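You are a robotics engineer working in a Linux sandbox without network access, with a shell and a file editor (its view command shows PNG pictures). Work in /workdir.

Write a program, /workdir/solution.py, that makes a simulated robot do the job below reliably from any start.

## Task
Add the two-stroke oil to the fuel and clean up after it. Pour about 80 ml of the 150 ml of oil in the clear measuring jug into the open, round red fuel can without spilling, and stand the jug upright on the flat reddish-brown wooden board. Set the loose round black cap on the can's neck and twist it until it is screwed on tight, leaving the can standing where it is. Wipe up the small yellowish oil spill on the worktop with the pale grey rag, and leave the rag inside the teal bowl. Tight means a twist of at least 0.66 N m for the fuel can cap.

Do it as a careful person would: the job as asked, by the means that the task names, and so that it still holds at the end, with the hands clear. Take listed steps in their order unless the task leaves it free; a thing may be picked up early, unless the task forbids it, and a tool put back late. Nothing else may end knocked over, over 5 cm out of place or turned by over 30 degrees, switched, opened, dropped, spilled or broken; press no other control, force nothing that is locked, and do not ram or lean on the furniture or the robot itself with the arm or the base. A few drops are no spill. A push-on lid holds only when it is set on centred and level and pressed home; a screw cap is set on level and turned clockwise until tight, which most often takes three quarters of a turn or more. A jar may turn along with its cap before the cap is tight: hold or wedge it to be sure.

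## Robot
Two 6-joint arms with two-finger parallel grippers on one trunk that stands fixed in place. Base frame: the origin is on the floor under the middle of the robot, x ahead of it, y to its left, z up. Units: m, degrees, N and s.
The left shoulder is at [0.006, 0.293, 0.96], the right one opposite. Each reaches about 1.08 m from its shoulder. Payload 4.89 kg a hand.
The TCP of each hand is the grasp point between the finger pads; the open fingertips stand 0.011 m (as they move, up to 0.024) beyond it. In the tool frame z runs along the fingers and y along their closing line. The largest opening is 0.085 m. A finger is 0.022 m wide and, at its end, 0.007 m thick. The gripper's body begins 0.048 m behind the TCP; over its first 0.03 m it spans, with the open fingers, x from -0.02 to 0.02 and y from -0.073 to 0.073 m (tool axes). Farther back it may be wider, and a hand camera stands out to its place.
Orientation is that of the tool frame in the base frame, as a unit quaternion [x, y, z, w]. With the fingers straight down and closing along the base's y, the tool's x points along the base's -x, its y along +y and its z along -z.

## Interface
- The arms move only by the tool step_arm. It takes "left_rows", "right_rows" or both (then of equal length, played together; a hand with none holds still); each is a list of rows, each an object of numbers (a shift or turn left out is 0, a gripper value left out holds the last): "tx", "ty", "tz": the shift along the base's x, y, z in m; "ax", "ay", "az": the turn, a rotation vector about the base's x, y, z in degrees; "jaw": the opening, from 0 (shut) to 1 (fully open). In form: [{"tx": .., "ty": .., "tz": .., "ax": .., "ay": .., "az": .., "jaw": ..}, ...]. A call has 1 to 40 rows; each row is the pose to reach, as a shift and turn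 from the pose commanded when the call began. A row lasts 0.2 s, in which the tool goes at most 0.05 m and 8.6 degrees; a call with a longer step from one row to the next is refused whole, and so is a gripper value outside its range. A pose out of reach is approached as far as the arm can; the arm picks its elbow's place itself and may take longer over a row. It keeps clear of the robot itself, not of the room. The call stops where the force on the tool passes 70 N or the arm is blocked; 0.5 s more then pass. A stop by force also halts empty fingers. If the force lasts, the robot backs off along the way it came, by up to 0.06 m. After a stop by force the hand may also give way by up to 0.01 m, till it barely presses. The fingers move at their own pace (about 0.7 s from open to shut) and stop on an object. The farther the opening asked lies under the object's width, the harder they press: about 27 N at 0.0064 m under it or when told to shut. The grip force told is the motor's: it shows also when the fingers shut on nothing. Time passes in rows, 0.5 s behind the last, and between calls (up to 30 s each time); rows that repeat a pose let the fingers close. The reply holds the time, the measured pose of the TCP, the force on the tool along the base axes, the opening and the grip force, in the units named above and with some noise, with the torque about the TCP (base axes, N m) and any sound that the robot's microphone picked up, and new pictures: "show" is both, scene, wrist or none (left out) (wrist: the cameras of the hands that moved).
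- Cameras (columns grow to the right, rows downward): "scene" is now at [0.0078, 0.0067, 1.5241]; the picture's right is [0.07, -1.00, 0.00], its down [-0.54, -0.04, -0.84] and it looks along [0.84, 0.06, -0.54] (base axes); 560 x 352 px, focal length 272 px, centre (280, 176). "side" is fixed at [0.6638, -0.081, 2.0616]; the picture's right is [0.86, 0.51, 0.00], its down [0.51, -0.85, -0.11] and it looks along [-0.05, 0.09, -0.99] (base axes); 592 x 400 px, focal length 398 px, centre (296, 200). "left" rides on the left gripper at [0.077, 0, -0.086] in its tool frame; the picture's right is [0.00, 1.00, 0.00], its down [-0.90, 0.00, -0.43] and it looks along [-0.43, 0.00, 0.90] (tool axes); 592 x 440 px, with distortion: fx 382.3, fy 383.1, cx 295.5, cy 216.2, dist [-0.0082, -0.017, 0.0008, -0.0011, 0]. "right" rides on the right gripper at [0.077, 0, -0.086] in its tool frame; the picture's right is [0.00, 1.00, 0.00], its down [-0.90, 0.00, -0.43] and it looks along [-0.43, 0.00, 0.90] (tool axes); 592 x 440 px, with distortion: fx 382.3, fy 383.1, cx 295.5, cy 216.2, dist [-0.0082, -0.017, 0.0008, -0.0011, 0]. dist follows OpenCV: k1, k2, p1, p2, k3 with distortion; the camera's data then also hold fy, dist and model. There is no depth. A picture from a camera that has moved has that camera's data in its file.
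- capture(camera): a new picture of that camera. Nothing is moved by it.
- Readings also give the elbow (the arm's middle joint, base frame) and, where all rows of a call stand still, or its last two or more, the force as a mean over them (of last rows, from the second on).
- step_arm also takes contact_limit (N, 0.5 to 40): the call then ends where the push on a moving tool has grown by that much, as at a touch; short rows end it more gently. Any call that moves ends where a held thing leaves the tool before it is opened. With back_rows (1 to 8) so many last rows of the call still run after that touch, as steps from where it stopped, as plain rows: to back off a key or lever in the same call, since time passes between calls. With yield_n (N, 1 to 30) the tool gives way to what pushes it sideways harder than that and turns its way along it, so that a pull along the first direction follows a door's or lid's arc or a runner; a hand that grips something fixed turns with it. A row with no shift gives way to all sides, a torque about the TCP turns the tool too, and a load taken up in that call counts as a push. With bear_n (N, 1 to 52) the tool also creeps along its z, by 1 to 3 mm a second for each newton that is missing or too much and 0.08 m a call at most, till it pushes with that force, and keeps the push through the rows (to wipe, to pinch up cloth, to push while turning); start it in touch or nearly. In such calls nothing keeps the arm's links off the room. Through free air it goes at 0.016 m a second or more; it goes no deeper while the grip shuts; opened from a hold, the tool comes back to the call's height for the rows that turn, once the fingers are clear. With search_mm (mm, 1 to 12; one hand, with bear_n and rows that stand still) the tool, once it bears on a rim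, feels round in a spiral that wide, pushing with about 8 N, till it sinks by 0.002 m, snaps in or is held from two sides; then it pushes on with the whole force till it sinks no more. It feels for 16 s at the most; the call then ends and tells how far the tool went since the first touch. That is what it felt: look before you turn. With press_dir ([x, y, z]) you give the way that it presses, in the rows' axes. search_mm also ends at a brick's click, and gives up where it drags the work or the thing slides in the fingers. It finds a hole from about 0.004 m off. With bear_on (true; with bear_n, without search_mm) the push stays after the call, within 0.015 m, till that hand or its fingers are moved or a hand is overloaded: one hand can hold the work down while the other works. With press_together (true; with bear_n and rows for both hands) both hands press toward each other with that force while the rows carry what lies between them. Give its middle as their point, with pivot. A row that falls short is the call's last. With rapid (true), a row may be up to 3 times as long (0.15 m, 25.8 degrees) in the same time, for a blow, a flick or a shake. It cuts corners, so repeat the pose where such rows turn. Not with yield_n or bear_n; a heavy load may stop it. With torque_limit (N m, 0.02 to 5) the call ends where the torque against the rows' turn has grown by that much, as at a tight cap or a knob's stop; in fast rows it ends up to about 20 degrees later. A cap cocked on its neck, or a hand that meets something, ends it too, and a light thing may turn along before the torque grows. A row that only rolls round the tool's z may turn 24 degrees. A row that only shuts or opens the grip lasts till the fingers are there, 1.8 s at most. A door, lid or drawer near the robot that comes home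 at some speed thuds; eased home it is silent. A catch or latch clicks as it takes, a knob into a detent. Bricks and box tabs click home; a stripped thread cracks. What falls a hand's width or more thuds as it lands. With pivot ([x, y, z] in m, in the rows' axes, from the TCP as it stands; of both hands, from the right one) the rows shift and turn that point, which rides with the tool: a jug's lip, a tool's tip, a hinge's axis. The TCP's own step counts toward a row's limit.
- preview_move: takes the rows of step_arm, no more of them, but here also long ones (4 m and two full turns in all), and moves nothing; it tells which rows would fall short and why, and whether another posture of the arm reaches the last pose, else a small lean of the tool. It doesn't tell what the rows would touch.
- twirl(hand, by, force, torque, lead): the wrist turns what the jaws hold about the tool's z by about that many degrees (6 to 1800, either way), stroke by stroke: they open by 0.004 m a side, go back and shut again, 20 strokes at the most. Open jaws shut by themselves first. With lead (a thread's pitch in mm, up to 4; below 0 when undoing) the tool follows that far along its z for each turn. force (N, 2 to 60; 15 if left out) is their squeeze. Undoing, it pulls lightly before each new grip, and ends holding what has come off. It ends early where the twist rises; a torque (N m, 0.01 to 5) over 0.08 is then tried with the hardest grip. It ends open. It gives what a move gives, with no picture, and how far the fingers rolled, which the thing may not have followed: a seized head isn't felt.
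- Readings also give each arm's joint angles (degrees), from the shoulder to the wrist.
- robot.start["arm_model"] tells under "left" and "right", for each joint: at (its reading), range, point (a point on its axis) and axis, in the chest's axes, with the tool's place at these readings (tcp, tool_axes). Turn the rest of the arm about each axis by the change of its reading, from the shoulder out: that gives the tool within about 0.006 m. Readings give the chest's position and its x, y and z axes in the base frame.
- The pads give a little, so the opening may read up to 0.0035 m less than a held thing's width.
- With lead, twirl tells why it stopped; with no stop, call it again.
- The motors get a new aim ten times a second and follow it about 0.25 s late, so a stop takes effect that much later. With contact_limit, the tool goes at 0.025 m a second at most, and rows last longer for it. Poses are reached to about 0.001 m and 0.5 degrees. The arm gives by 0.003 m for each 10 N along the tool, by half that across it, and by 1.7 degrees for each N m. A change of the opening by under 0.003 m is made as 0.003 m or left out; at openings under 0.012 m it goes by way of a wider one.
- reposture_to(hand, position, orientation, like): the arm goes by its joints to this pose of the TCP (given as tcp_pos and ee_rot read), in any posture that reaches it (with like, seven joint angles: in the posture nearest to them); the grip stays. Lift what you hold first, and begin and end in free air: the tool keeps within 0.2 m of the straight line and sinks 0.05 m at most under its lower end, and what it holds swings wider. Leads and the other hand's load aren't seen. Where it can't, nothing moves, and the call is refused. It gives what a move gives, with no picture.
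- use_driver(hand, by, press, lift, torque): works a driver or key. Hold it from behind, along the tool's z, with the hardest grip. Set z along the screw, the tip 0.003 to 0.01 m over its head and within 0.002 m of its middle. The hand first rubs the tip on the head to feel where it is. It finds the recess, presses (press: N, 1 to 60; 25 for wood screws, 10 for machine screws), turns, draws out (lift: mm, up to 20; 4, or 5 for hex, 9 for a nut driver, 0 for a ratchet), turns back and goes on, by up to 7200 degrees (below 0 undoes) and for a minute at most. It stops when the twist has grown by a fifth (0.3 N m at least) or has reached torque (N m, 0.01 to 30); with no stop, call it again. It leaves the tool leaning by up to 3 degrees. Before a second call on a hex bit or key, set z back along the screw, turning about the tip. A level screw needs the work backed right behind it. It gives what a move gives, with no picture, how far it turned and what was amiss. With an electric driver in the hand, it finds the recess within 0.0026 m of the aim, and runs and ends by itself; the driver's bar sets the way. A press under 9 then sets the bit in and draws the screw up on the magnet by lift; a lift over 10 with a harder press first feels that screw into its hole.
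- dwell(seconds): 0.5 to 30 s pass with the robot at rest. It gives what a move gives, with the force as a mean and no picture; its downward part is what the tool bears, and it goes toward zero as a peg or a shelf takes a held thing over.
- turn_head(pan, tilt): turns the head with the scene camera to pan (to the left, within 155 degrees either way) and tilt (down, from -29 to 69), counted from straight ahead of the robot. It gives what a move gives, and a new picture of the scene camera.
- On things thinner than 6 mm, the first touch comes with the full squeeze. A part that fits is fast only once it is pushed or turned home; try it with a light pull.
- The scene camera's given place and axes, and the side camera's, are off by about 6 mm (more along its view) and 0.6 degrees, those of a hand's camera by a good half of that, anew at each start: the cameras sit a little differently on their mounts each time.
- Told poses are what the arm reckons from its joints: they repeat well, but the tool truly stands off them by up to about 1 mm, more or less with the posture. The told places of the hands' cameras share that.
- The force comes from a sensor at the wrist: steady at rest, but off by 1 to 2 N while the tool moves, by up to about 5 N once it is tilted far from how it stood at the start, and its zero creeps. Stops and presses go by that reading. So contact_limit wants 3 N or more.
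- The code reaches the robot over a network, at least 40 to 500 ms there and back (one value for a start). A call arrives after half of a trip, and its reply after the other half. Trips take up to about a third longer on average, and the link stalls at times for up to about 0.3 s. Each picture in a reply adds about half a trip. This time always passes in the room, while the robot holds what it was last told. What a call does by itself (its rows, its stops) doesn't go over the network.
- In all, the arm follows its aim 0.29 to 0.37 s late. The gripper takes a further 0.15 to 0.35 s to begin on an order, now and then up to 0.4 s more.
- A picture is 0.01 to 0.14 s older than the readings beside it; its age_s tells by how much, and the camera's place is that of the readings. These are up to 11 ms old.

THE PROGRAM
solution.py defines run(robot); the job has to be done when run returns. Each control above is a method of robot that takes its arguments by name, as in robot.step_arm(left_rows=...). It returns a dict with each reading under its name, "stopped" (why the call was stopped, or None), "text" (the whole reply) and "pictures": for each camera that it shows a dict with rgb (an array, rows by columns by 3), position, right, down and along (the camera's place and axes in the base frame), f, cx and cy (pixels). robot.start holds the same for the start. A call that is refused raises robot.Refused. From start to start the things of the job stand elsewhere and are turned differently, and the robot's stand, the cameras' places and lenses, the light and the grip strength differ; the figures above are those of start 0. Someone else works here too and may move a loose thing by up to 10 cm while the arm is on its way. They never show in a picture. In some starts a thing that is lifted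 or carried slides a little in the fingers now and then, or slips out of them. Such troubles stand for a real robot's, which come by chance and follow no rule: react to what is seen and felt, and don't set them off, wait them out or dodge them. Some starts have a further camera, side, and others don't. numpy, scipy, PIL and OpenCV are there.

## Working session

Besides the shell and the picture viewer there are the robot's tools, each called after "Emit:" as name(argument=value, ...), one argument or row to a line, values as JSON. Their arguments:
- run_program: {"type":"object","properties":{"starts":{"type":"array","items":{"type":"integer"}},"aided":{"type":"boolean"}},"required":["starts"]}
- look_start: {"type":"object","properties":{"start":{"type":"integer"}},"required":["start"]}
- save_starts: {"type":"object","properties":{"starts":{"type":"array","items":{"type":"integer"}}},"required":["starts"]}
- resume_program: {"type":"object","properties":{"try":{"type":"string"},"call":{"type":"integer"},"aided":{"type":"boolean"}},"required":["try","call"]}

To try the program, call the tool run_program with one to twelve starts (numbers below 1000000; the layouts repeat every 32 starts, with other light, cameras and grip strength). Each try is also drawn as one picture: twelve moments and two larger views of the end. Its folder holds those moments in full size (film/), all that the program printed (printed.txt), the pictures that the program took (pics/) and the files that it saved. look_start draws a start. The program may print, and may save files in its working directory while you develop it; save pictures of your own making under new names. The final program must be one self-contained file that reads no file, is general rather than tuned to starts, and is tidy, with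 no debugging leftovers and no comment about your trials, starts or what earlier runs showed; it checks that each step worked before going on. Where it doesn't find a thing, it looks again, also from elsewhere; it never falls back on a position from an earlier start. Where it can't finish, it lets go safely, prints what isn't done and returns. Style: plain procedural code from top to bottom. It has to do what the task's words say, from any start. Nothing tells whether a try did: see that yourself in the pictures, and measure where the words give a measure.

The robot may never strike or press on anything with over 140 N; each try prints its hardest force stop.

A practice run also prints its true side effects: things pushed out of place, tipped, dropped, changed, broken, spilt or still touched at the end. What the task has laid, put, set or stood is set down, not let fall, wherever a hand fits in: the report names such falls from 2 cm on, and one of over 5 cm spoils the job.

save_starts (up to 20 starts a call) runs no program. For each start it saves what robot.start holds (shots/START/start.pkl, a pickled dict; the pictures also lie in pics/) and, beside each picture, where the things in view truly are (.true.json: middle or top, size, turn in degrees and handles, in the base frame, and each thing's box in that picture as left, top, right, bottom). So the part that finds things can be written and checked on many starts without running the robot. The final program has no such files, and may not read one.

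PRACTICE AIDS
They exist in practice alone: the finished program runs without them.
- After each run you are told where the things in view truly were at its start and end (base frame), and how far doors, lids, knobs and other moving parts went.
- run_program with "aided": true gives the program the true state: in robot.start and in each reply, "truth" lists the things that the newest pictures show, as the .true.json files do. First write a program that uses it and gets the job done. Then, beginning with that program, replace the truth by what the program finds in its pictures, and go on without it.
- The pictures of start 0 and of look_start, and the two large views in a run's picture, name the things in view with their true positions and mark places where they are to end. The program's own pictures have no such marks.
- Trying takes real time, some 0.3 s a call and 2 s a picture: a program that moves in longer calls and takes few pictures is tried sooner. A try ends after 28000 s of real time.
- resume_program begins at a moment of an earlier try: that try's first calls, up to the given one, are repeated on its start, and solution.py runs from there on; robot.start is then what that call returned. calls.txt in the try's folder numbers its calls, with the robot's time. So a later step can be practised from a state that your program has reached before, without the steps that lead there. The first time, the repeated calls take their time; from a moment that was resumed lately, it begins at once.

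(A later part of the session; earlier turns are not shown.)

```bash
cd /workdir; mkdir -p dev; cat > dev/summ.py <<'E'
import pickle, json, glob, numpy as np, cv2
for s in range(32):
    d=pickle.load(open(f'shots/{s}/start.pkl','rb'))
    th={}
    for f in glob.glob(f'shots/{s}/pics/*.true.json'):
        for t in json.load(open(f))['things']: th[t['name']]=t
    print(s, list(d['pictures']), 'chest',d['chest position'], d['head pan, tilt'], 'L',d['left_tcp_pos'],'R',d['right_tcp_pos'], 'f',d['pictures']['scene']['f'],d['pictures']['left']['f'])
    for n,t in th.items():
        print('    ',n,{k:v for k,v in t.items() if k not in('name','box','own_corners','corners')})
E
python3 dev/summ.py
```

```text
0 ['scene', 'right', 'left', 'side'] chest [-0.0, 0.0, 0.96] [4.1, 32.8] L [0.3583, 0.1488, 1.3511] R [0.3445, -0.1785, 1.3507] f 272.4 382.3
     measuring jug {'centre': [0.54, 0.055, 1.012], 'size': [0.173, 0.12, 0.145], 'yaw': -90.0, 'tilt': 0, 'foot_top_z': [0.94, 1.085], 'handles': [[0.54, -0.025, 1.02]]}
     fuel can {'centre': [0.57, -0.15, 1.04], 'size': [0.12, 0.117, 0.2], 'yaw': -90.0, 'tilt': 0, 'foot_top_z': [0.94, 1.14]}
     cedar plaque {'centre': [0.77, -0.21, 0.949], 'size': [0.26, 0.15, 0.019], 'yaw': -90.0, 'tilt': 0, 'foot_top_z': [0.94, 0.959]}
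     shop rag {'centre': [0.747, 0.353, 0.944], 'top_z': 0.964, 'lies_open': 0.29}
     water pan {'top': [0.8, 0.09, 0.944], 'size': [0.163, 0.163], 'yaw': -90.0}
1 ['scene', 'right', 'left', 'side'] chest [0.0001, 0.0001, 0.96] [-4.9, 31.4] L [0.3697, 0.118, 1.3507] R [0.3545, -0.1569, 1.3925] f 238.6 382.3
     measuring jug {'centre': [0.54, 0.055, 1.012], 'size': [0.173, 0.12, 0.145], 'yaw': -90.0, 'tilt': 0, 'foot_top_z': [0.94, 1.085], 'handles': [[0.54, -0.025, 1.02]]}
     fuel can {'centre': [0.57, -0.15, 1.04], 'size': [0.12, 0.117, 0.2], 'yaw': -90.0, 'tilt': 0, 'foot_top_z': [0.94, 1.14]}
     cedar plaque {'centre': [0.77, -0.21, 0.949], 'size': [0.26, 0.15, 0.019], 'yaw': -90.0, 'tilt': 0, 'foot_top_z': [0.94, 0.959]}
     shop rag {'centre': [0.747, 0.353, 0.944], 'top_z': 0.964, 'lies_open': 0.29}
     water pan {'top': [0.8, 0.09, 0.944], 'size': [0.163, 0.163], 'yaw': -90.0}
2 ['scene', 'right', 'left', 'side'] chest [-0.0, 0.0001, 0.96] [2.9, 37.8] L [0.3661, 0.1284, 1.3796] R [0.3503, -0.1669, 1.3509] f 254.4 382.3
     measuring jug {'centre': [0.54, 0.005, 1.012], 'size': [0.173, 0.12, 0.145], 'yaw': -90.0, 'tilt': 0, 'foot_top_z': [0.94, 1.085], 'handles': [[0.54, -0.075, 1.02]]}
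     fuel can {'centre': [0.57, -0.2, 1.04], 'size': [0.12, 0.117, 0.2], 'yaw': -90.0, 'tilt': 0, 'foot_top_z': [0.94, 1.14]}
     cedar plaque {'centre': [0.77, -0.26, 0.949], 'size': [0.26, 0.15, 0.019], 'yaw': -90.0, 'tilt': 0, 'foot_top_z': [0.94, 0.959]}
     shop rag {'centre': [0.747, 0.303, 0.944], 'top_z': 0.964, 'lies_open': 0.29}
     water pan {'top': [0.8, 0.04, 0.944], 'size': [0.163, 0.163], 'yaw': -90.0}
3 ['scene', 'right', 'left', 'side'] chest [-0.0001, -0.0001, 0.9601] [12.1, 43.7] L [0.3466, 0.1742, 1.3509] R [0.3653, -0.1306, 1.3509] f 290.8 382.3
     measuring jug {'centre': [0.54, 0.155, 1.012], 'size': [0.173, 0.12, 0.145], 'yaw': -90.0, 'tilt': 0, 'foot_top_z': [0.94, 1.085], 'handles': [[0.54, 0.075, 1.02]]}
     fuel can {'centre': [0.57, -0.05, 1.04], 'size': [0.12, 0.117, 0.2], 'yaw': -90.0, 'tilt': 0, 'foot_top_z': [0.94, 1.14]}
     cedar plaque {'centre': [0.77, -0.11, 0.949], 'size': [0.26, 0.15, 0.019], 'yaw': -90.0, 'tilt': 0, 'foot_top_z': [0.94, 0.959]}
     shop rag {'centre': [0.747, 0.453, 0.944], 'top_z': 0.964, 'lies_open': 0.29}
     water pan {'top': [0.8, 0.19, 0.944], 'size': [0.163, 0.163], 'yaw': -90.0}
4 ['scene', 'right', 'left', 'side'] chest [-0.0, 0.0001, 0.96] [6.3, 36.4] L [0.3617, 0.1405, 1.3902] R [0.3484, -0.1708, 1.3511] f 224.4 382.3
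     measuring jug {'centre': [0.54, 0.055, 1.012], 'size': [0.173, 0.12, 0.145], 'yaw': -90.0, 'tilt': 0, 'foot_top_z': [0.94, 1.085], 'handles': [[0.54, -0.025, 1.02]]}
     fuel can {'centre': [0.57, -0.15, 1.04], 'size': [0.12, 0.117, 0.2], 'yaw': -90.0, 'tilt': 0, 'foot_top_z': [0.94, 1.14]}
     cedar plaque {'centre': [0.77, -0.21, 0.949], 'size': [0.26, 0.15, 0.019], 'yaw': -90.0, 'tilt': 0, 'foot_top_z': [0.94, 0.959]}
     shop rag {'centre': [0.747, 0.353, 0.944], 'top_z': 0.964, 'lies_open': 0.29}
     water pan {'top': [0.8, 0.09, 0.944], 'size': [0.163, 0.163], 'yaw': -90.0}
5 ['scene', 'right', 'left', 'side'] chest [-0.0001, 0.0, 0.9601] [11.3, 34.9] L [0.3517, 0.1636, 1.3808] R [0.3573, -0.1503, 1.3511] f 221.7 382.3
     measuring jug {'centre': [0.54, 0.055, 1.012], 'size': [0.173, 0.12, 0.145], 'yaw': -90.0, 'tilt': 0, 'foot_top_z': [0.94, 1.085], 'handles': [[0.54, -0.025, 1.02]]}
     fuel can {'centre': [0.57, -0.15, 1.04], 'size': [0.12, 0.117, 0.2], 'yaw': -90.0, 'tilt': 0, 'foot_top_z': [0.94, 1.14]}
     cedar plaque {'centre': [0.77, -0.21, 0.949], 'size': [0.26, 0.15, 0.019], 'yaw': -90.0, 'tilt': 0, 'foot_top_z': [0.94, 0.959]}
     shop rag {'centre': [0.747, 0.353, 0.944], 'top_z': 0.964, 'lies_open': 0.29}
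     water pan {'top': [0.8, 0.09, 0.944], 'size': [0.163, 0.163], 'yaw': -90.0}
6 ['scene', 'right', 'left', 'side'] chest [0.0, 0.0001, 0.9601] [5.5, 43.4] L [0.3474, 0.1736, 1.3511] R [0.3705, -0.1144, 1.3515] f 265.0 382.3
     measuring jug {'centre': [0.54, 0.105, 1.012], 'size': [0.173, 0.12, 0.145], 'yaw': -90.0, 'tilt': 0, 'foot_top_z': [0.94, 1.085], 'handles': [[0.54, 0.025, 1.02]]}
     fuel can {'centre': [0.57, -0.1, 1.04], 'size': [0.12, 0.117, 0.2], 'yaw': -90.0, 'tilt': 0, 'foot_top_z': [0.94, 1.14]}
     cedar plaque {'centre': [0.77, -0.16, 0.949], 'size': [0.26, 0.15, 0.019], 'yaw': -90.0, 'tilt': 0, 'foot_top_z': [0.94, 0.959]}
     shop rag {'centre': [0.747, 0.403, 0.944], 'top_z': 0.964, 'lies_open': 0.29}
     water pan {'top': [0.8, 0.14, 0.944], 'size': [0.163, 0.163], 'yaw': -90.0}
7 ['scene', 'right', 'left', 'side'] chest [0.0002, -0.0, 0.9598] [8.9, 30.3] L [0.3691, 0.1194, 1.4001] R [0.3602, -0.1429, 1.3512] f 245.4 382.3
     measuring jug {'centre': [0.54, 0.055, 1.012], 'size': [0.173, 0.12, 0.145], 'yaw': -90.0, 'tilt': 0, 'foot_top_z': [0.94, 1.085], 'handles': [[0.54, -0.025, 1.02]]}
     fuel can {'centre': [0.57, -0.15, 1.04], 'size': [0.12, 0.117, 0.2], 'yaw': -90.0, 'tilt': 0, 'foot_top_z': [0.94, 1.14]}
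     cedar plaque {'centre': [0.77, -0.21, 0.949], 'size': [0.26, 0.15, 0.019], 'yaw': -90.0, 'tilt': 0, 'foot_top_z': [0.94, 0.959]}
     shop rag {'centre': [0.747, 0.353, 0.944], 'top_z': 0.964, 'lies_open': 0.29}
     water pan {'top': [0.8, 0.09, 0.944], 'size': [0.163, 0.163], 'yaw': -90.0}
8 ['scene', 'right', 'left', 'side'] chest [-0.0001, -0.0001, 0.96] [6.7, 36.4] L [0.3592, 0.147, 1.392] R [0.367, -0.126, 1.3763] f 215.6 382.3
     measuring jug {'centre': [0.54, 0.055, 1.012], 'size': [0.173, 0.12, 0.145], 'yaw': -90.0, 'tilt': 0, 'foot_top_z': [0.94, 1.085], 'handles': [[0.54, -0.025, 1.02]]}
     fuel can {'centre': [0.57, -0.15, 1.04], 'size': [0.12, 0.117, 0.2], 'yaw': -90.0, 'tilt': 0, 'foot_top_z': [0.94, 1.14]}
     cedar plaque {'centre': [0.77, -0.21, 0.949], 'size': [0.26, 0.15, 0.019], 'yaw': -90.0, 'tilt': 0, 'foot_top_z': [0.94, 0.959]}
     shop rag {'centre': [0.747, 0.353, 0.944], 'top_z': 0.964, 'lies_open': 0.29}
     water pan {'top': [0.8, 0.09, 0.944], 'size': [0.163, 0.163], 'yaw': -90.0}
9 ['scene', 'right', 'left', 'side'] chest [0.0001, 0.0, 0.96] [4.6, 45.8] L [0.373, 0.1074, 1.3512] R [0.3402, -0.1864, 1.3509] f 222.2 382.3
     measuring jug {'centre': [0.54, 0.055, 1.012], 'size': [0.173, 0.12, 0.145], 'yaw': -90.0, 'tilt': 0, 'foot_top_z': [0.94, 1.085], 'handles': [[0.54, -0.025, 1.02]]}
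     fuel can {'centre': [0.57, -0.15, 1.04], 'size': [0.12, 0.117, 0.2], 'yaw': -90.0, 'tilt': 0, 'foot_top_z': [0.94, 1.14]}
     cedar plaque {'centre': [0.77, -0.21, 0.949], 'size': [0.26, 0.15, 0.019], 'yaw': -90.0, 'tilt': 0, 'foot_top_z': [0.94, 0.959]}
     shop rag {'centre': [0.747, 0.353, 0.944], 'top_z': 0.964, 'lies_open': 0.29}
     water pan {'top': [0.8, 0.09, 0.944], 'size': [0.163, 0.163], 'yaw': -90.0}
10 ['scene', 'right', 'left', 'side'] chest [0.0001, -0.0001, 0.9601] [7.8, 38.1] L [0.3508, 0.1659, 1.3963] R [0.3763, -0.0961, 1.3506] f 241.4 382.3
     measuring jug {'centre': [0.54, 0.105, 1.012], 'size': [0.173, 0.12, 0.145], 'yaw': -90.0, 'tilt': 0, 'foot_top_z': [0.94, 1.085], 'handles': [[0.54, 0.025, 1.02]]}
     fuel can {'centre': [0.57, -0.1, 1.04], 'size': [0.12, 0.117, 0.2], 'yaw': -90.0, 'tilt': 0, 'foot_top_z': [0.94, 1.14]}
     cedar plaque {'centre': [0.77, -0.16, 0.949], 'size': [0.26, 0.15, 0.019], 'yaw': -90.0, 'tilt': 0, 'foot_top_z': [0.94, 0.959]}
     shop rag {'centre': [0.747, 0.403, 0.944], 'top_z': 0.964, 'lies_open': 0.29}
     water pan {'top': [0.8, 0.14, 0.944], 'size': [0.163, 0.163], 'yaw': -90.0}
11 ['scene', 'right', 'left', 'side'] chest [0.0001, 0.0002, 0.9599] [0.2, 29.7] L [0.3507, 0.1665, 1.3513] R [0.3564, -0.154, 1.3509] f 226.0 382.3
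     measuring jug {'centre': [0.54, 0.055, 1.012], 'size': [0.173, 0.12, 0.145], 'yaw': -90.0, 'tilt': 0, 'foot_top_z': [0.94, 1.085], 'handles': [[0.54, -0.025, 1.02]]}
     fuel can {'centre': [0.57, -0.15, 1.04], 'size': [0.12, 0.117, 0.2], 'yaw': -90.0, 'tilt': 0, 'foot_top_z': [0.94, 1.14]}
     cedar plaque {'centre': [0.77, -0.21, 0.949], 'size': [0.26, 0.15, 0.019], 'yaw': -90.0, 'tilt': 0, 'foot_top_z': [0.94, 0.959]}
     shop rag {'centre': [0.747, 0.353, 0.944], 'top_z': 0.964, 'lies_open': 0.29}
     water pan {'top': [0.8, 0.09, 0.944], 'size': [0.163, 0.163], 'yaw': -90.0}
12 ['scene', 'right', 'left', 'side'] chest [-0.0001, -0.0, 0.9601] [-1.7, 41.8] L [0.3494, 0.1682, 1.3509] R [0.358, -0.1515, 1.3507] f 277.4 382.3
     measuring jug {'centre': [0.54, 0.105, 1.012], 'size': [0.173, 0.12, 0.145], 'yaw': -90.0, 'tilt': 0, 'foot_top_z': [0.94, 1.085], 'handles': [[0.54, 0.025, 1.02]]}
     fuel can {'centre': [0.57, -0.1, 1.04], 'size': [0.12, 0.117, 0.2], 'yaw': -90.0, 'tilt': 0, 'foot_top_z': [0.94, 1.14]}
     cedar plaque {'centre': [0.77, -0.16, 0.949], 'size': [0.26, 0.15, 0.019], 'yaw': -90.0, 'tilt': 0, 'foot_top_z': [0.94, 0.959]}
     shop rag {'centre': [0.747, 0.403, 0.944], 'top_z': 0.964, 'lies_open': 0.29}
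     water pan {'top': [0.8, 0.14, 0.944], 'size': [0.163, 0.163], 'yaw': -90.0}
13 ['scene', 'right', 'left', 'side'] chest [0.0, -0.0001, 0.9599] [-5.4, 45.3] L [0.3663, 0.1272, 1.392] R [0.3689, -0.1226, 1.386] f 219.2 382.3
     measuring jug {'centre': [0.54, 0.055, 1.012], 'size': [0.173, 0.12, 0.145], 'yaw': -90.0, 'tilt': 0, 'foot_top_z': [0.94, 1.085], 'handles': [[0.54, -0.025, 1.02]]}
     fuel can {'centre': [0.57, -0.15, 1.04], 'size': [0.12, 0.117, 0.2], 'yaw': -90.0, 'tilt': 0, 'foot_top_z': [0.94, 1.14]}
     cedar plaque {'centre': [0.77, -0.21, 0.949], 'size': [0.26, 0.15, 0.019], 'yaw': -90.0, 'tilt': 0, 'foot_top_z': [0.94, 0.959]}
     shop rag {'centre': [0.747, 0.353, 0.944], 'top_z': 0.964, 'lies_open': 0.29}
     water pan {'top': [0.8, 0.09, 0.944], 'size': [0.163, 0.163], 'yaw': -90.0}
14 ['scene', 'right', 'left', 'side'] chest [0.0001, -0.0001, 0.9599] [0.4, 39.4] L [0.3668, 0.1252, 1.4002] R [0.3647, -0.1322, 1.3516] f 249.2 382.3
     measuring jug {'centre': [0.54, 0.055, 1.012], 'size': [0.173, 0.12, 0.145], 'yaw': -90.0, 'tilt': 0, 'foot_top_z': [0.94, 1.085], 'handles': [[0.54, -0.025, 1.02]]}
     fuel can {'centre': [0.57, -0.15, 1.04], 'size': [0.12, 0.117, 0.2], 'yaw': -90.0, 'tilt': 0, 'foot_top_z': [0.94, 1.14]}
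     cedar plaque {'centre': [0.77, -0.21, 0.949], 'size': [0.26, 0.15, 0.019], 'yaw': -90.0, 'tilt': 0, 'foot_top_z': [0.94, 0.959]}
     shop rag {'centre': [0.747, 0.353, 0.944], 'top_z': 0.964, 'lies_open': 0.29}
     water pan {'top': [0.8, 0.09, 0.944], 'size': [0.163, 0.163], 'yaw': -90.0}
15 ['scene', 'right', 'left', 'side'] chest [0.0002, -0.0001, 0.96] [0.3, 33.4] L [0.3561, 0.1551, 1.3513] R [0.3616, -0.1412, 1.3506] f 277.7 382.3
     measuring jug {'centre': [0.54, 0.105, 1.012], 'size': [0.173, 0.12, 0.145], 'yaw': -90.0, 'tilt': 0, 'foot_top_z': [0.94, 1.085], 'handles': [[0.54, 0.025, 1.02]]}
     fuel can {'centre': [0.57, -0.1, 1.04], 'size': [0.12, 0.117, 0.2], 'yaw': -90.0, 'tilt': 0, 'foot_top_z': [0.94, 1.14]}
     cedar plaque {'centre': [0.77, -0.16, 0.949], 'size': [0.26, 0.15, 0.019], 'yaw': -90.0, 'tilt': 0, 'foot_top_z': [0.94, 0.959]}
     shop rag {'centre': [0.747, 0.403, 0.944], 'top_z': 0.964, 'lies_open': 0.29}
     water pan {'top': [0.8, 0.14, 0.944], 'size': [0.163, 0.163], 'yaw': -90.0}
16 ['scene', 'right', 'left', 'side'] chest [0.0002, 0.0001, 0.96] [0.5, 35.4] L [0.3675, 0.125, 1.351] R [0.3388, -0.1894, 1.3506] f 228.5 382.3
     measuring jug {'centre': [0.54, 0.055, 1.012], 'size': [0.173, 0.12, 0.145], 'yaw': -90.0, 'tilt': 0, 'foot_top_z': [0.94, 1.085], 'handles': [[0.54, -0.025, 1.02]]}
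     fuel can {'centre': [0.57, -0.15, 1.04], 'size': [0.12, 0.117, 0.2], 'yaw': -90.0, 'tilt': 0, 'foot_top_z': [0.94, 1.14]}
     cedar plaque {'centre': [0.77, -0.21, 0.949], 'size': [0.26, 0.15, 0.019], 'yaw': -90.0, 'tilt': 0, 'foot_top_z': [0.94, 0.959]}
     shop rag {'centre': [0.747, 0.353, 0.944], 'top_z': 0.964, 'lies_open': 0.29}
     water pan {'top': [0.8, 0.09, 0.944], 'size': [0.163, 0.163], 'yaw': -90.0}
17 ['scene', 'right', 'left', 'side'] chest [0.0001, -0.0001, 0.9599] [-5.4, 43.0] L [0.3572, 0.1516, 1.3508] R [0.3411, -0.1847, 1.3509] f 226.8 382.3
     measuring jug {'centre': [0.54, 0.055, 1.012], 'size': [0.173, 0.12, 0.145], 'yaw': -90.0, 'tilt': 0, 'foot_top_z': [0.94, 1.085], 'handles': [[0.54, -0.025, 1.02]]}
     fuel can {'centre': [0.57, -0.15, 1.04], 'size': [0.12, 0.117, 0.2], 'yaw': -90.0, 'tilt': 0, 'foot_top_z': [0.94, 1.14]}
     cedar plaque {'centre': [0.77, -0.21, 0.949], 'size': [0.26, 0.15, 0.019], 'yaw': -90.0, 'tilt': 0, 'foot_top_z': [0.94, 0.959]}
     shop rag {'centre': [0.747, 0.353, 0.944], 'top_z': 0.964, 'lies_open': 0.29}
     water pan {'top': [0.8, 0.09, 0.944], 'size': [0.163, 0.163], 'yaw': -90.0}
18 ['scene', 'right', 'left', 'side'] chest [0.0, -0.0, 0.96] [11.6, 37.9] L [0.3706, 0.1146, 1.3932] R [0.3402, -0.1857, 1.4037] f 246.4 382.3
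     measuring jug {'centre': [0.54, 0.055, 1.012], 'size': [0.173, 0.12, 0.145], 'yaw': -90.0, 'tilt': 0, 'foot_top_z': [0.94, 1.085], 'handles': [[0.54, -0.025, 1.02]]}
     fuel can {'centre': [0.57, -0.15, 1.04], 'size': [0.12, 0.117, 0.2], 'yaw': -90.0, 'tilt': 0, 'foot_top_z': [0.94, 1.14]}
     cedar plaque {'centre': [0.77, -0.21, 0.949], 'size': [0.26, 0.15, 0.019], 'yaw': -90.0, 'tilt': 0, 'foot_top_z': [0.94, 0.959]}
     shop rag {'centre': [0.747, 0.353, 0.944], 'top_z': 0.964, 'lies_open': 0.29}
     water pan {'top': [0.8, 0.09, 0.944], 'size': [0.163, 0.163], 'yaw': -90.0}
19 ['scene', 'right', 'left', 'side'] chest [0.0, -0.0, 0.9599] [8.9, 36.8] L [0.356, 0.1557, 1.3823] R [0.3623, -0.1379, 1.3507] f 263.0 382.3
     measuring jug {'centre': [0.54, 0.055, 1.012], 'size': [0.173, 0.12, 0.145], 'yaw': -90.0, 'tilt': 0, 'foot_top_z': [0.94, 1.085], 'handles': [[0.54, -0.025, 1.02]]}
     fuel can {'centre': [0.57, -0.15, 1.04], 'size': [0.12, 0.117, 0.2], 'yaw': -90.0, 'tilt': 0, 'foot_top_z': [0.94, 1.14]}
     cedar plaque {'centre': [0.77, -0.21, 0.949], 'size': [0.26, 0.15, 0.019], 'yaw': -90.0, 'tilt': 0, 'foot_top_z': [0.94, 0.959]}
     shop rag {'centre': [0.747, 0.353, 0.944], 'top_z': 0.964, 'lies_open': 0.29}
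     water pan {'top': [0.8, 0.09, 0.944], 'size': [0.163, 0.163], 'yaw': -90.0}
20 ['scene', 'right', 'left', 'side'] chest [-0.0001, -0.0, 0.96] [10.2, 49.1] L [0.3451, 0.1769, 1.3721] R [0.3519, -0.1623, 1.3943] f 223.5 382.3
     measuring jug {'centre': [0.54, 0.055, 1.012], 'size': [0.173, 0.12, 0.145], 'yaw': -90.0, 'tilt': 0, 'foot_top_z': [0.94, 1.085], 'handles': [[0.54, -0.025, 1.02]]}
     fuel can {'centre': [0.57, -0.15, 1.04], 'size': [0.12, 0.117, 0.2], 'yaw': -90.0, 'tilt': 0, 'foot_top_z': [0.94, 1.14]}
     cedar plaque {'centre': [0.77, -0.21, 0.949], 'size': [0.26, 0.15, 0.019], 'yaw': -90.0, 'tilt': 0, 'foot_top_z': [0.94, 0.959]}
     shop rag {'centre': [0.747, 0.353, 0.944], 'top_z': 0.964, 'lies_open': 0.29}
     water pan {'top': [0.8, 0.09, 0.944], 'size': [0.163, 0.163], 'yaw': -90.0}
21 ['scene', 'right', 'left', 'side'] chest [-0.0, 0.0, 0.9598] [3.7, 37.8] L [0.3579, 0.1499, 1.3999] R [0.3668, -0.1266, 1.3509] f 274.3 382.3
     measuring jug {'centre': [0.54, 0.055, 1.012], 'size': [0.173, 0.12, 0.145], 'yaw': -90.0, 'tilt': 0, 'foot_top_z': [0.94, 1.085], 'handles': [[0.54, -0.025, 1.02]]}
     fuel can {'centre': [0.57, -0.15, 1.04], 'size': [0.12, 0.117, 0.2], 'yaw': -90.0, 'tilt': 0, 'foot_top_z': [0.94, 1.14]}
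     cedar plaque {'centre': [0.77, -0.21, 0.949], 'size': [0.26, 0.15, 0.019], 'yaw': -90.0, 'tilt': 0, 'foot_top_z': [0.94, 0.959]}
     shop rag {'centre': [0.747, 0.353, 0.944], 'top_z': 0.964, 'lies_open': 0.29}
     water pan {'top': [0.8, 0.09, 0.944], 'size': [0.163, 0.163], 'yaw': -90.0}
22 ['scene', 'right', 'left', 'side'] chest [0.0002, -0.0002, 0.9599] [-5.0, 30.3] L [0.3629, 0.1374, 1.3952] R [0.3658, -0.13, 1.3736] f 237.0 382.3
     measuring jug {'centre': [0.54, 0.055, 1.012], 'size': [0.173, 0.12, 0.145], 'yaw': -90.0, 'tilt': 0, 'foot_top_z': [0.94, 1.085], 'handles': [[0.54, -0.025, 1.02]]}
     fuel can {'centre': [0.57, -0.15, 1.04], 'size': [0.12, 0.117, 0.2], 'yaw': -90.0, 'tilt': 0, 'foot_top_z': [0.94, 1.14]}
     cedar plaque {'centre': [0.77, -0.21, 0.949], 'size': [0.26, 0.15, 0.019], 'yaw': -90.0, 'tilt': 0, 'foot_top_z': [0.94, 0.959]}
     shop rag {'centre': [0.747, 0.353, 0.944], 'top_z': 0.964, 'lies_open': 0.29}
     water pan {'top': [0.8, 0.09, 0.944], 'size': [0.163, 0.163], 'yaw': -90.0}
23 ['scene', 'right', 'left', 'side'] chest [0.0, -0.0001, 0.96] [4.3, 37.8] L [0.3656, 0.1301, 1.4036] R [0.3468, -0.1747, 1.3511] f 255.7 382.3
     measuring jug {'centre': [0.54, 0.055, 1.012], 'size': [0.173, 0.12, 0.145], 'yaw': -90.0, 'tilt': 0, 'foot_top_z': [0.94, 1.085], 'handles': [[0.54, -0.025, 1.02]]}
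     fuel can {'centre': [0.57, -0.15, 1.04], 'size': [0.12, 0.117, 0.2], 'yaw': -90.0, 'tilt': 0, 'foot_top_z': [0.94, 1.14]}
     cedar plaque {'centre': [0.77, -0.21, 0.949], 'size': [0.26, 0.15, 0.019], 'yaw': -90.0, 'tilt': 0, 'foot_top_z': [0.94, 0.959]}
     shop rag {'centre': [0.747, 0.353, 0.944], 'top_z': 0.964, 'lies_open': 0.29}
     water pan {'top': [0.8, 0.09, 0.944], 'size': [0.163, 0.163], 'yaw': -90.0}
24 ['scene', 'right', 'left', 'side'] chest [0.0, -0.0001, 0.9598] [17.2, 47.7] L [0.3584, 0.1492, 1.3509] R [0.3727, -0.1082, 1.3509] f 220.5 382.3
     measuring jug {'centre': [0.54, 0.105, 1.012], 'size': [0.173, 0.12, 0.145], 'yaw': -90.0, 'tilt': 0, 'foot_top_z': [0.94, 1.085], 'handles': [[0.54, 0.025, 1.02]]}
     fuel can {'centre': [0.57, -0.1, 1.04], 'size': [0.12, 0.117, 0.2], 'yaw': -90.0, 'tilt': 0, 'foot_top_z': [0.94, 1.14]}
     cedar plaque {'centre': [0.77, -0.16, 0.949], 'size': [0.26, 0.15, 0.019], 'yaw': -90.0, 'tilt': 0, 'foot_top_z': [0.94, 0.959]}
     shop rag {'centre': [0.747, 0.403, 0.944], 'top_z': 0.964, 'lies_open': 0.29}
     water pan {'top': [0.8, 0.14, 0.944], 'size': [0.163, 0.163], 'yaw': -90.0}
25 ['scene', 'right', 'left', 'side'] chest [-0.0, 0.0002, 0.9599] [7.4, 36.1] L [0.3449, 0.1779, 1.3512] R [0.3559, -0.1542, 1.3511] f 209.9 382.3
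     measuring jug {'centre': [0.54, 0.105, 1.012], 'size': [0.173, 0.12, 0.145], 'yaw': -90.0, 'tilt': 0, 'foot_top_z': [0.94, 1.085], 'handles': [[0.54, 0.025, 1.02]]}
     fuel can {'centre': [0.57, -0.1, 1.04], 'size': [0.12, 0.117, 0.2], 'yaw': -90.0, 'tilt': 0, 'foot_top_z': [0.94, 1.14]}
     cedar plaque {'centre': [0.77, -0.16, 0.949], 'size': [0.26, 0.15, 0.019], 'yaw': -90.0, 'tilt': 0, 'foot_top_z': [0.94, 0.959]}
     shop rag {'centre': [0.747, 0.403, 0.944], 'top_z': 0.964, 'lies_open': 0.29}
     water pan {'top': [0.8, 0.14, 0.944], 'size': [0.163, 0.163], 'yaw': -90.0}
26 ['scene', 'right', 'left', 'side'] chest [-0.0003, 0.0001, 0.9601] [11.4, 32.4] L [0.3557, 0.1551, 1.351] R [0.3743, -0.1007, 1.3506] f 216.8 382.3
     measuring jug {'centre': [0.54, 0.105, 1.012], 'size': [0.173, 0.12, 0.145], 'yaw': -90.0, 'tilt': 0, 'foot_top_z': [0.94, 1.085], 'handles': [[0.54, 0.025, 1.02]]}
     fuel can {'centre': [0.57, -0.1, 1.04], 'size': [0.12, 0.117, 0.2], 'yaw': -90.0, 'tilt': 0, 'foot_top_z': [0.94, 1.14]}
     cedar plaque {'centre': [0.77, -0.16, 0.949], 'size': [0.26, 0.15, 0.019], 'yaw': -90.0, 'tilt': 0, 'foot_top_z': [0.94, 0.959]}
     shop rag {'centre': [0.747, 0.403, 0.944], 'top_z': 0.964, 'lies_open': 0.29}
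     water pan {'top': [0.8, 0.14, 0.944], 'size': [0.163, 0.163], 'yaw': -90.0}
27 ['scene', 'right', 'left', 'side'] chest [-0.0001, -0.0001, 0.9598] [6.9, 38.5] L [0.3577, 0.1492, 1.3507] R [0.34, -0.1869, 1.3506] f 274.6 382.3
     measuring jug {'centre': [0.54, 0.055, 1.012], 'size': [0.173, 0.12, 0.145], 'yaw': -90.0, 'tilt': 0, 'foot_top_z': [0.94, 1.085], 'handles': [[0.54, -0.025, 1.02]]}
     fuel can {'centre': [0.57, -0.15, 1.04], 'size': [0.12, 0.117, 0.2], 'yaw': -90.0, 'tilt': 0, 'foot_top_z': [0.94, 1.14]}
     cedar plaque {'centre': [0.77, -0.21, 0.949], 'size': [0.26, 0.15, 0.019], 'yaw': -90.0, 'tilt': 0, 'foot_top_z': [0.94, 0.959]}
     shop rag {'centre': [0.747, 0.353, 0.944], 'top_z': 0.964, 'lies_open': 0.29}
     water pan {'top': [0.8, 0.09, 0.944], 'size': [0.163, 0.163], 'yaw': -90.0}
28 ['scene', 'right', 'left', 'side'] chest [0.0, 0.0001, 0.9599] [3.6, 38.2] L [0.3643, 0.1323, 1.351] R [0.3597, -0.145, 1.3818] f 209.4 382.3
     measuring jug {'centre': [0.54, 0.055, 1.012], 'size': [0.173, 0.12, 0.145], 'yaw': -90.0, 'tilt': 0, 'foot_top_z': [0.94, 1.085], 'handles': [[0.54, -0.025, 1.02]]}
     fuel can {'centre': [0.57, -0.15, 1.04], 'size': [0.12, 0.117, 0.2], 'yaw': -90.0, 'tilt': 0, 'foot_top_z': [0.94, 1.14]}
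     cedar plaque {'centre': [0.77, -0.21, 0.949], 'size': [0.26, 0.15, 0.019], 'yaw': -90.0, 'tilt': 0, 'foot_top_z': [0.94, 0.959]}
     shop rag {'centre': [0.747, 0.353, 0.944], 'top_z': 0.964, 'lies_open': 0.29}
     water pan {'top': [0.8, 0.09, 0.944], 'size': [0.163, 0.163], 'yaw': -90.0}
29 ['scene', 'right', 'left', 'side'] chest [0.0001, -0.0001, 0.96] [5.6, 41.0] L [0.3551, 0.1558, 1.3511] R [0.3451, -0.1771, 1.3505] f 213.7 382.3
     measuring jug {'centre': [0.54, 0.055, 1.012], 'size': [0.173, 0.12, 0.145], 'yaw': -90.0, 'tilt': 0, 'foot_top_z': [0.94, 1.085], 'handles': [[0.54, -0.025, 1.02]]}
     fuel can {'centre': [0.57, -0.15, 1.04], 'size': [0.12, 0.117, 0.2], 'yaw': -90.0, 'tilt': 0, 'foot_top_z': [0.94, 1.14]}
     cedar plaque {'centre': [0.77, -0.21, 0.949], 'size': [0.26, 0.15, 0.019], 'yaw': -90.0, 'tilt': 0, 'foot_top_z': [0.94, 0.959]}
     shop rag {'centre': [0.747, 0.353, 0.944], 'top_z': 0.964, 'lies_open': 0.29}
     water pan {'top': [0.8, 0.09, 0.944], 'size': [0.163, 0.163], 'yaw': -90.0}
30 ['scene', 'right', 'left', 'side'] chest [-0.0, -0.0001, 0.9601] [6.7, 36.5] L [0.38, 0.0786, 1.3517] R [0.3529, -0.1613, 1.3516] f 220.1 382.3
     measuring jug {'centre': [0.54, 0.005, 1.012], 'size': [0.173, 0.12, 0.145], 'yaw': -90.0, 'tilt': 0, 'foot_top_z': [0.94, 1.085], 'handles': [[0.54, -0.075, 1.02]]}
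     fuel can {'centre': [0.57, -0.2, 1.04], 'size': [0.12, 0.117, 0.2], 'yaw': -90.0, 'tilt': 0, 'foot_top_z': [0.94, 1.14]}
     cedar plaque {'centre': [0.77, -0.26, 0.949], 'size': [0.26, 0.15, 0.019], 'yaw': -90.0, 'tilt': 0, 'foot_top_z': [0.94, 0.959]}
     shop rag {'centre': [0.747, 0.303, 0.944], 'top_z': 0.964, 'lies_open': 0.29}
     water pan {'top': [0.8, 0.04, 0.944], 'size': [0.163, 0.163], 'yaw': -90.0}
31 ['scene', 'right', 'left', 'side'] chest [0.0001, 0.0, 0.9601] [12.0, 41.3] L [0.345, 0.1782, 1.3507] R [0.3624, -0.139, 1.3505] f 233.3 382.3
     measuring jug {'centre': [0.54, 0.055, 1.012], 'size': [0.173, 0.12, 0.145], 'yaw': -90.0, 'tilt': 0, 'foot_top_z': [0.94, 1.085], 'handles': [[0.54, -0.025, 1.02]]}
     fuel can {'centre': [0.57, -0.15, 1.04], 'size': [0.12, 0.117, 0.2], 'yaw': -90.0, 'tilt': 0, 'foot_top_z': [0.94, 1.14]}
     cedar plaque {'centre': [0.77, -0.21, 0.949], 'size': [0.26, 0.15, 0.019], 'yaw': -90.0, 'tilt': 0, 'foot_top_z': [0.94, 0.959]}
     shop rag {'centre': [0.747, 0.353, 0.944], 'top_z': 0.964, 'lies_open': 0.29}
     water pan {'top': [0.8, 0.09, 0.944], 'size': [0.163, 0.163], 'yaw': -90.0}
```

```bash
cd /workdir; cat > dev/mont.py <<'E'
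import cv2, numpy as np, sys
def mont(files,out,cols=3,scale=1.0,labels=None):
    ims=[]
    for i,f in enumerate(files):
        im=cv2.imread(f) if isinstance(f,str) else f
        if im is None: im=np.zeros((100,100,3),np.uint8)
        if scale!=1: im=cv2.resize(im,None,fx=scale,fy=scale,interpolation=cv2.INTER_AREA if scale<1 else cv2.INTER_CUBIC)
        im=im.copy()
        if labels: cv2.putText(im,str(labels[i]),(4,18),0,0.6,(0,255,0),2)
        ims.append(im)
    h=max(i.shape[0] for i in ims); w=max(i.shape[1] for i in ims)
    rows=(len(ims)+cols-1)//cols
    M=np.zeros((rows*h,cols*w,3),np.uint8)
    for k,i in enumerate(ims):
        M[(k//cols)*h:(k//cols)*h+i.shape[0],(k%cols)*w:(k%cols)*w+i.shape[1]]=i
    cv2.imwrite(out,M)
if __name__=='__main__':
    mont(sys.argv[4:],sys.argv[1],int(sys.argv[2]),float(sys.argv[3]),[f.split('/')[-1][:-4] for f in sys.argv[4:]])
E
cd dev; python3 -c "
from mont import *
mont([f'../shots/{s}/pics/000_scene.png' for s in range(12)],'m1.png',3,1,list(range(12)))
mont([f'../shots/{s}/pics/000_scene.png' for s in range(12,24)],'m2.png',3,1,list(range(12,24)))
mont([f'../shots/{s}/pics/000_scene.png' for s in range(24,32)],'m3.png',3,1,list(range(24,32)))
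"
```

```text
(no output)
```

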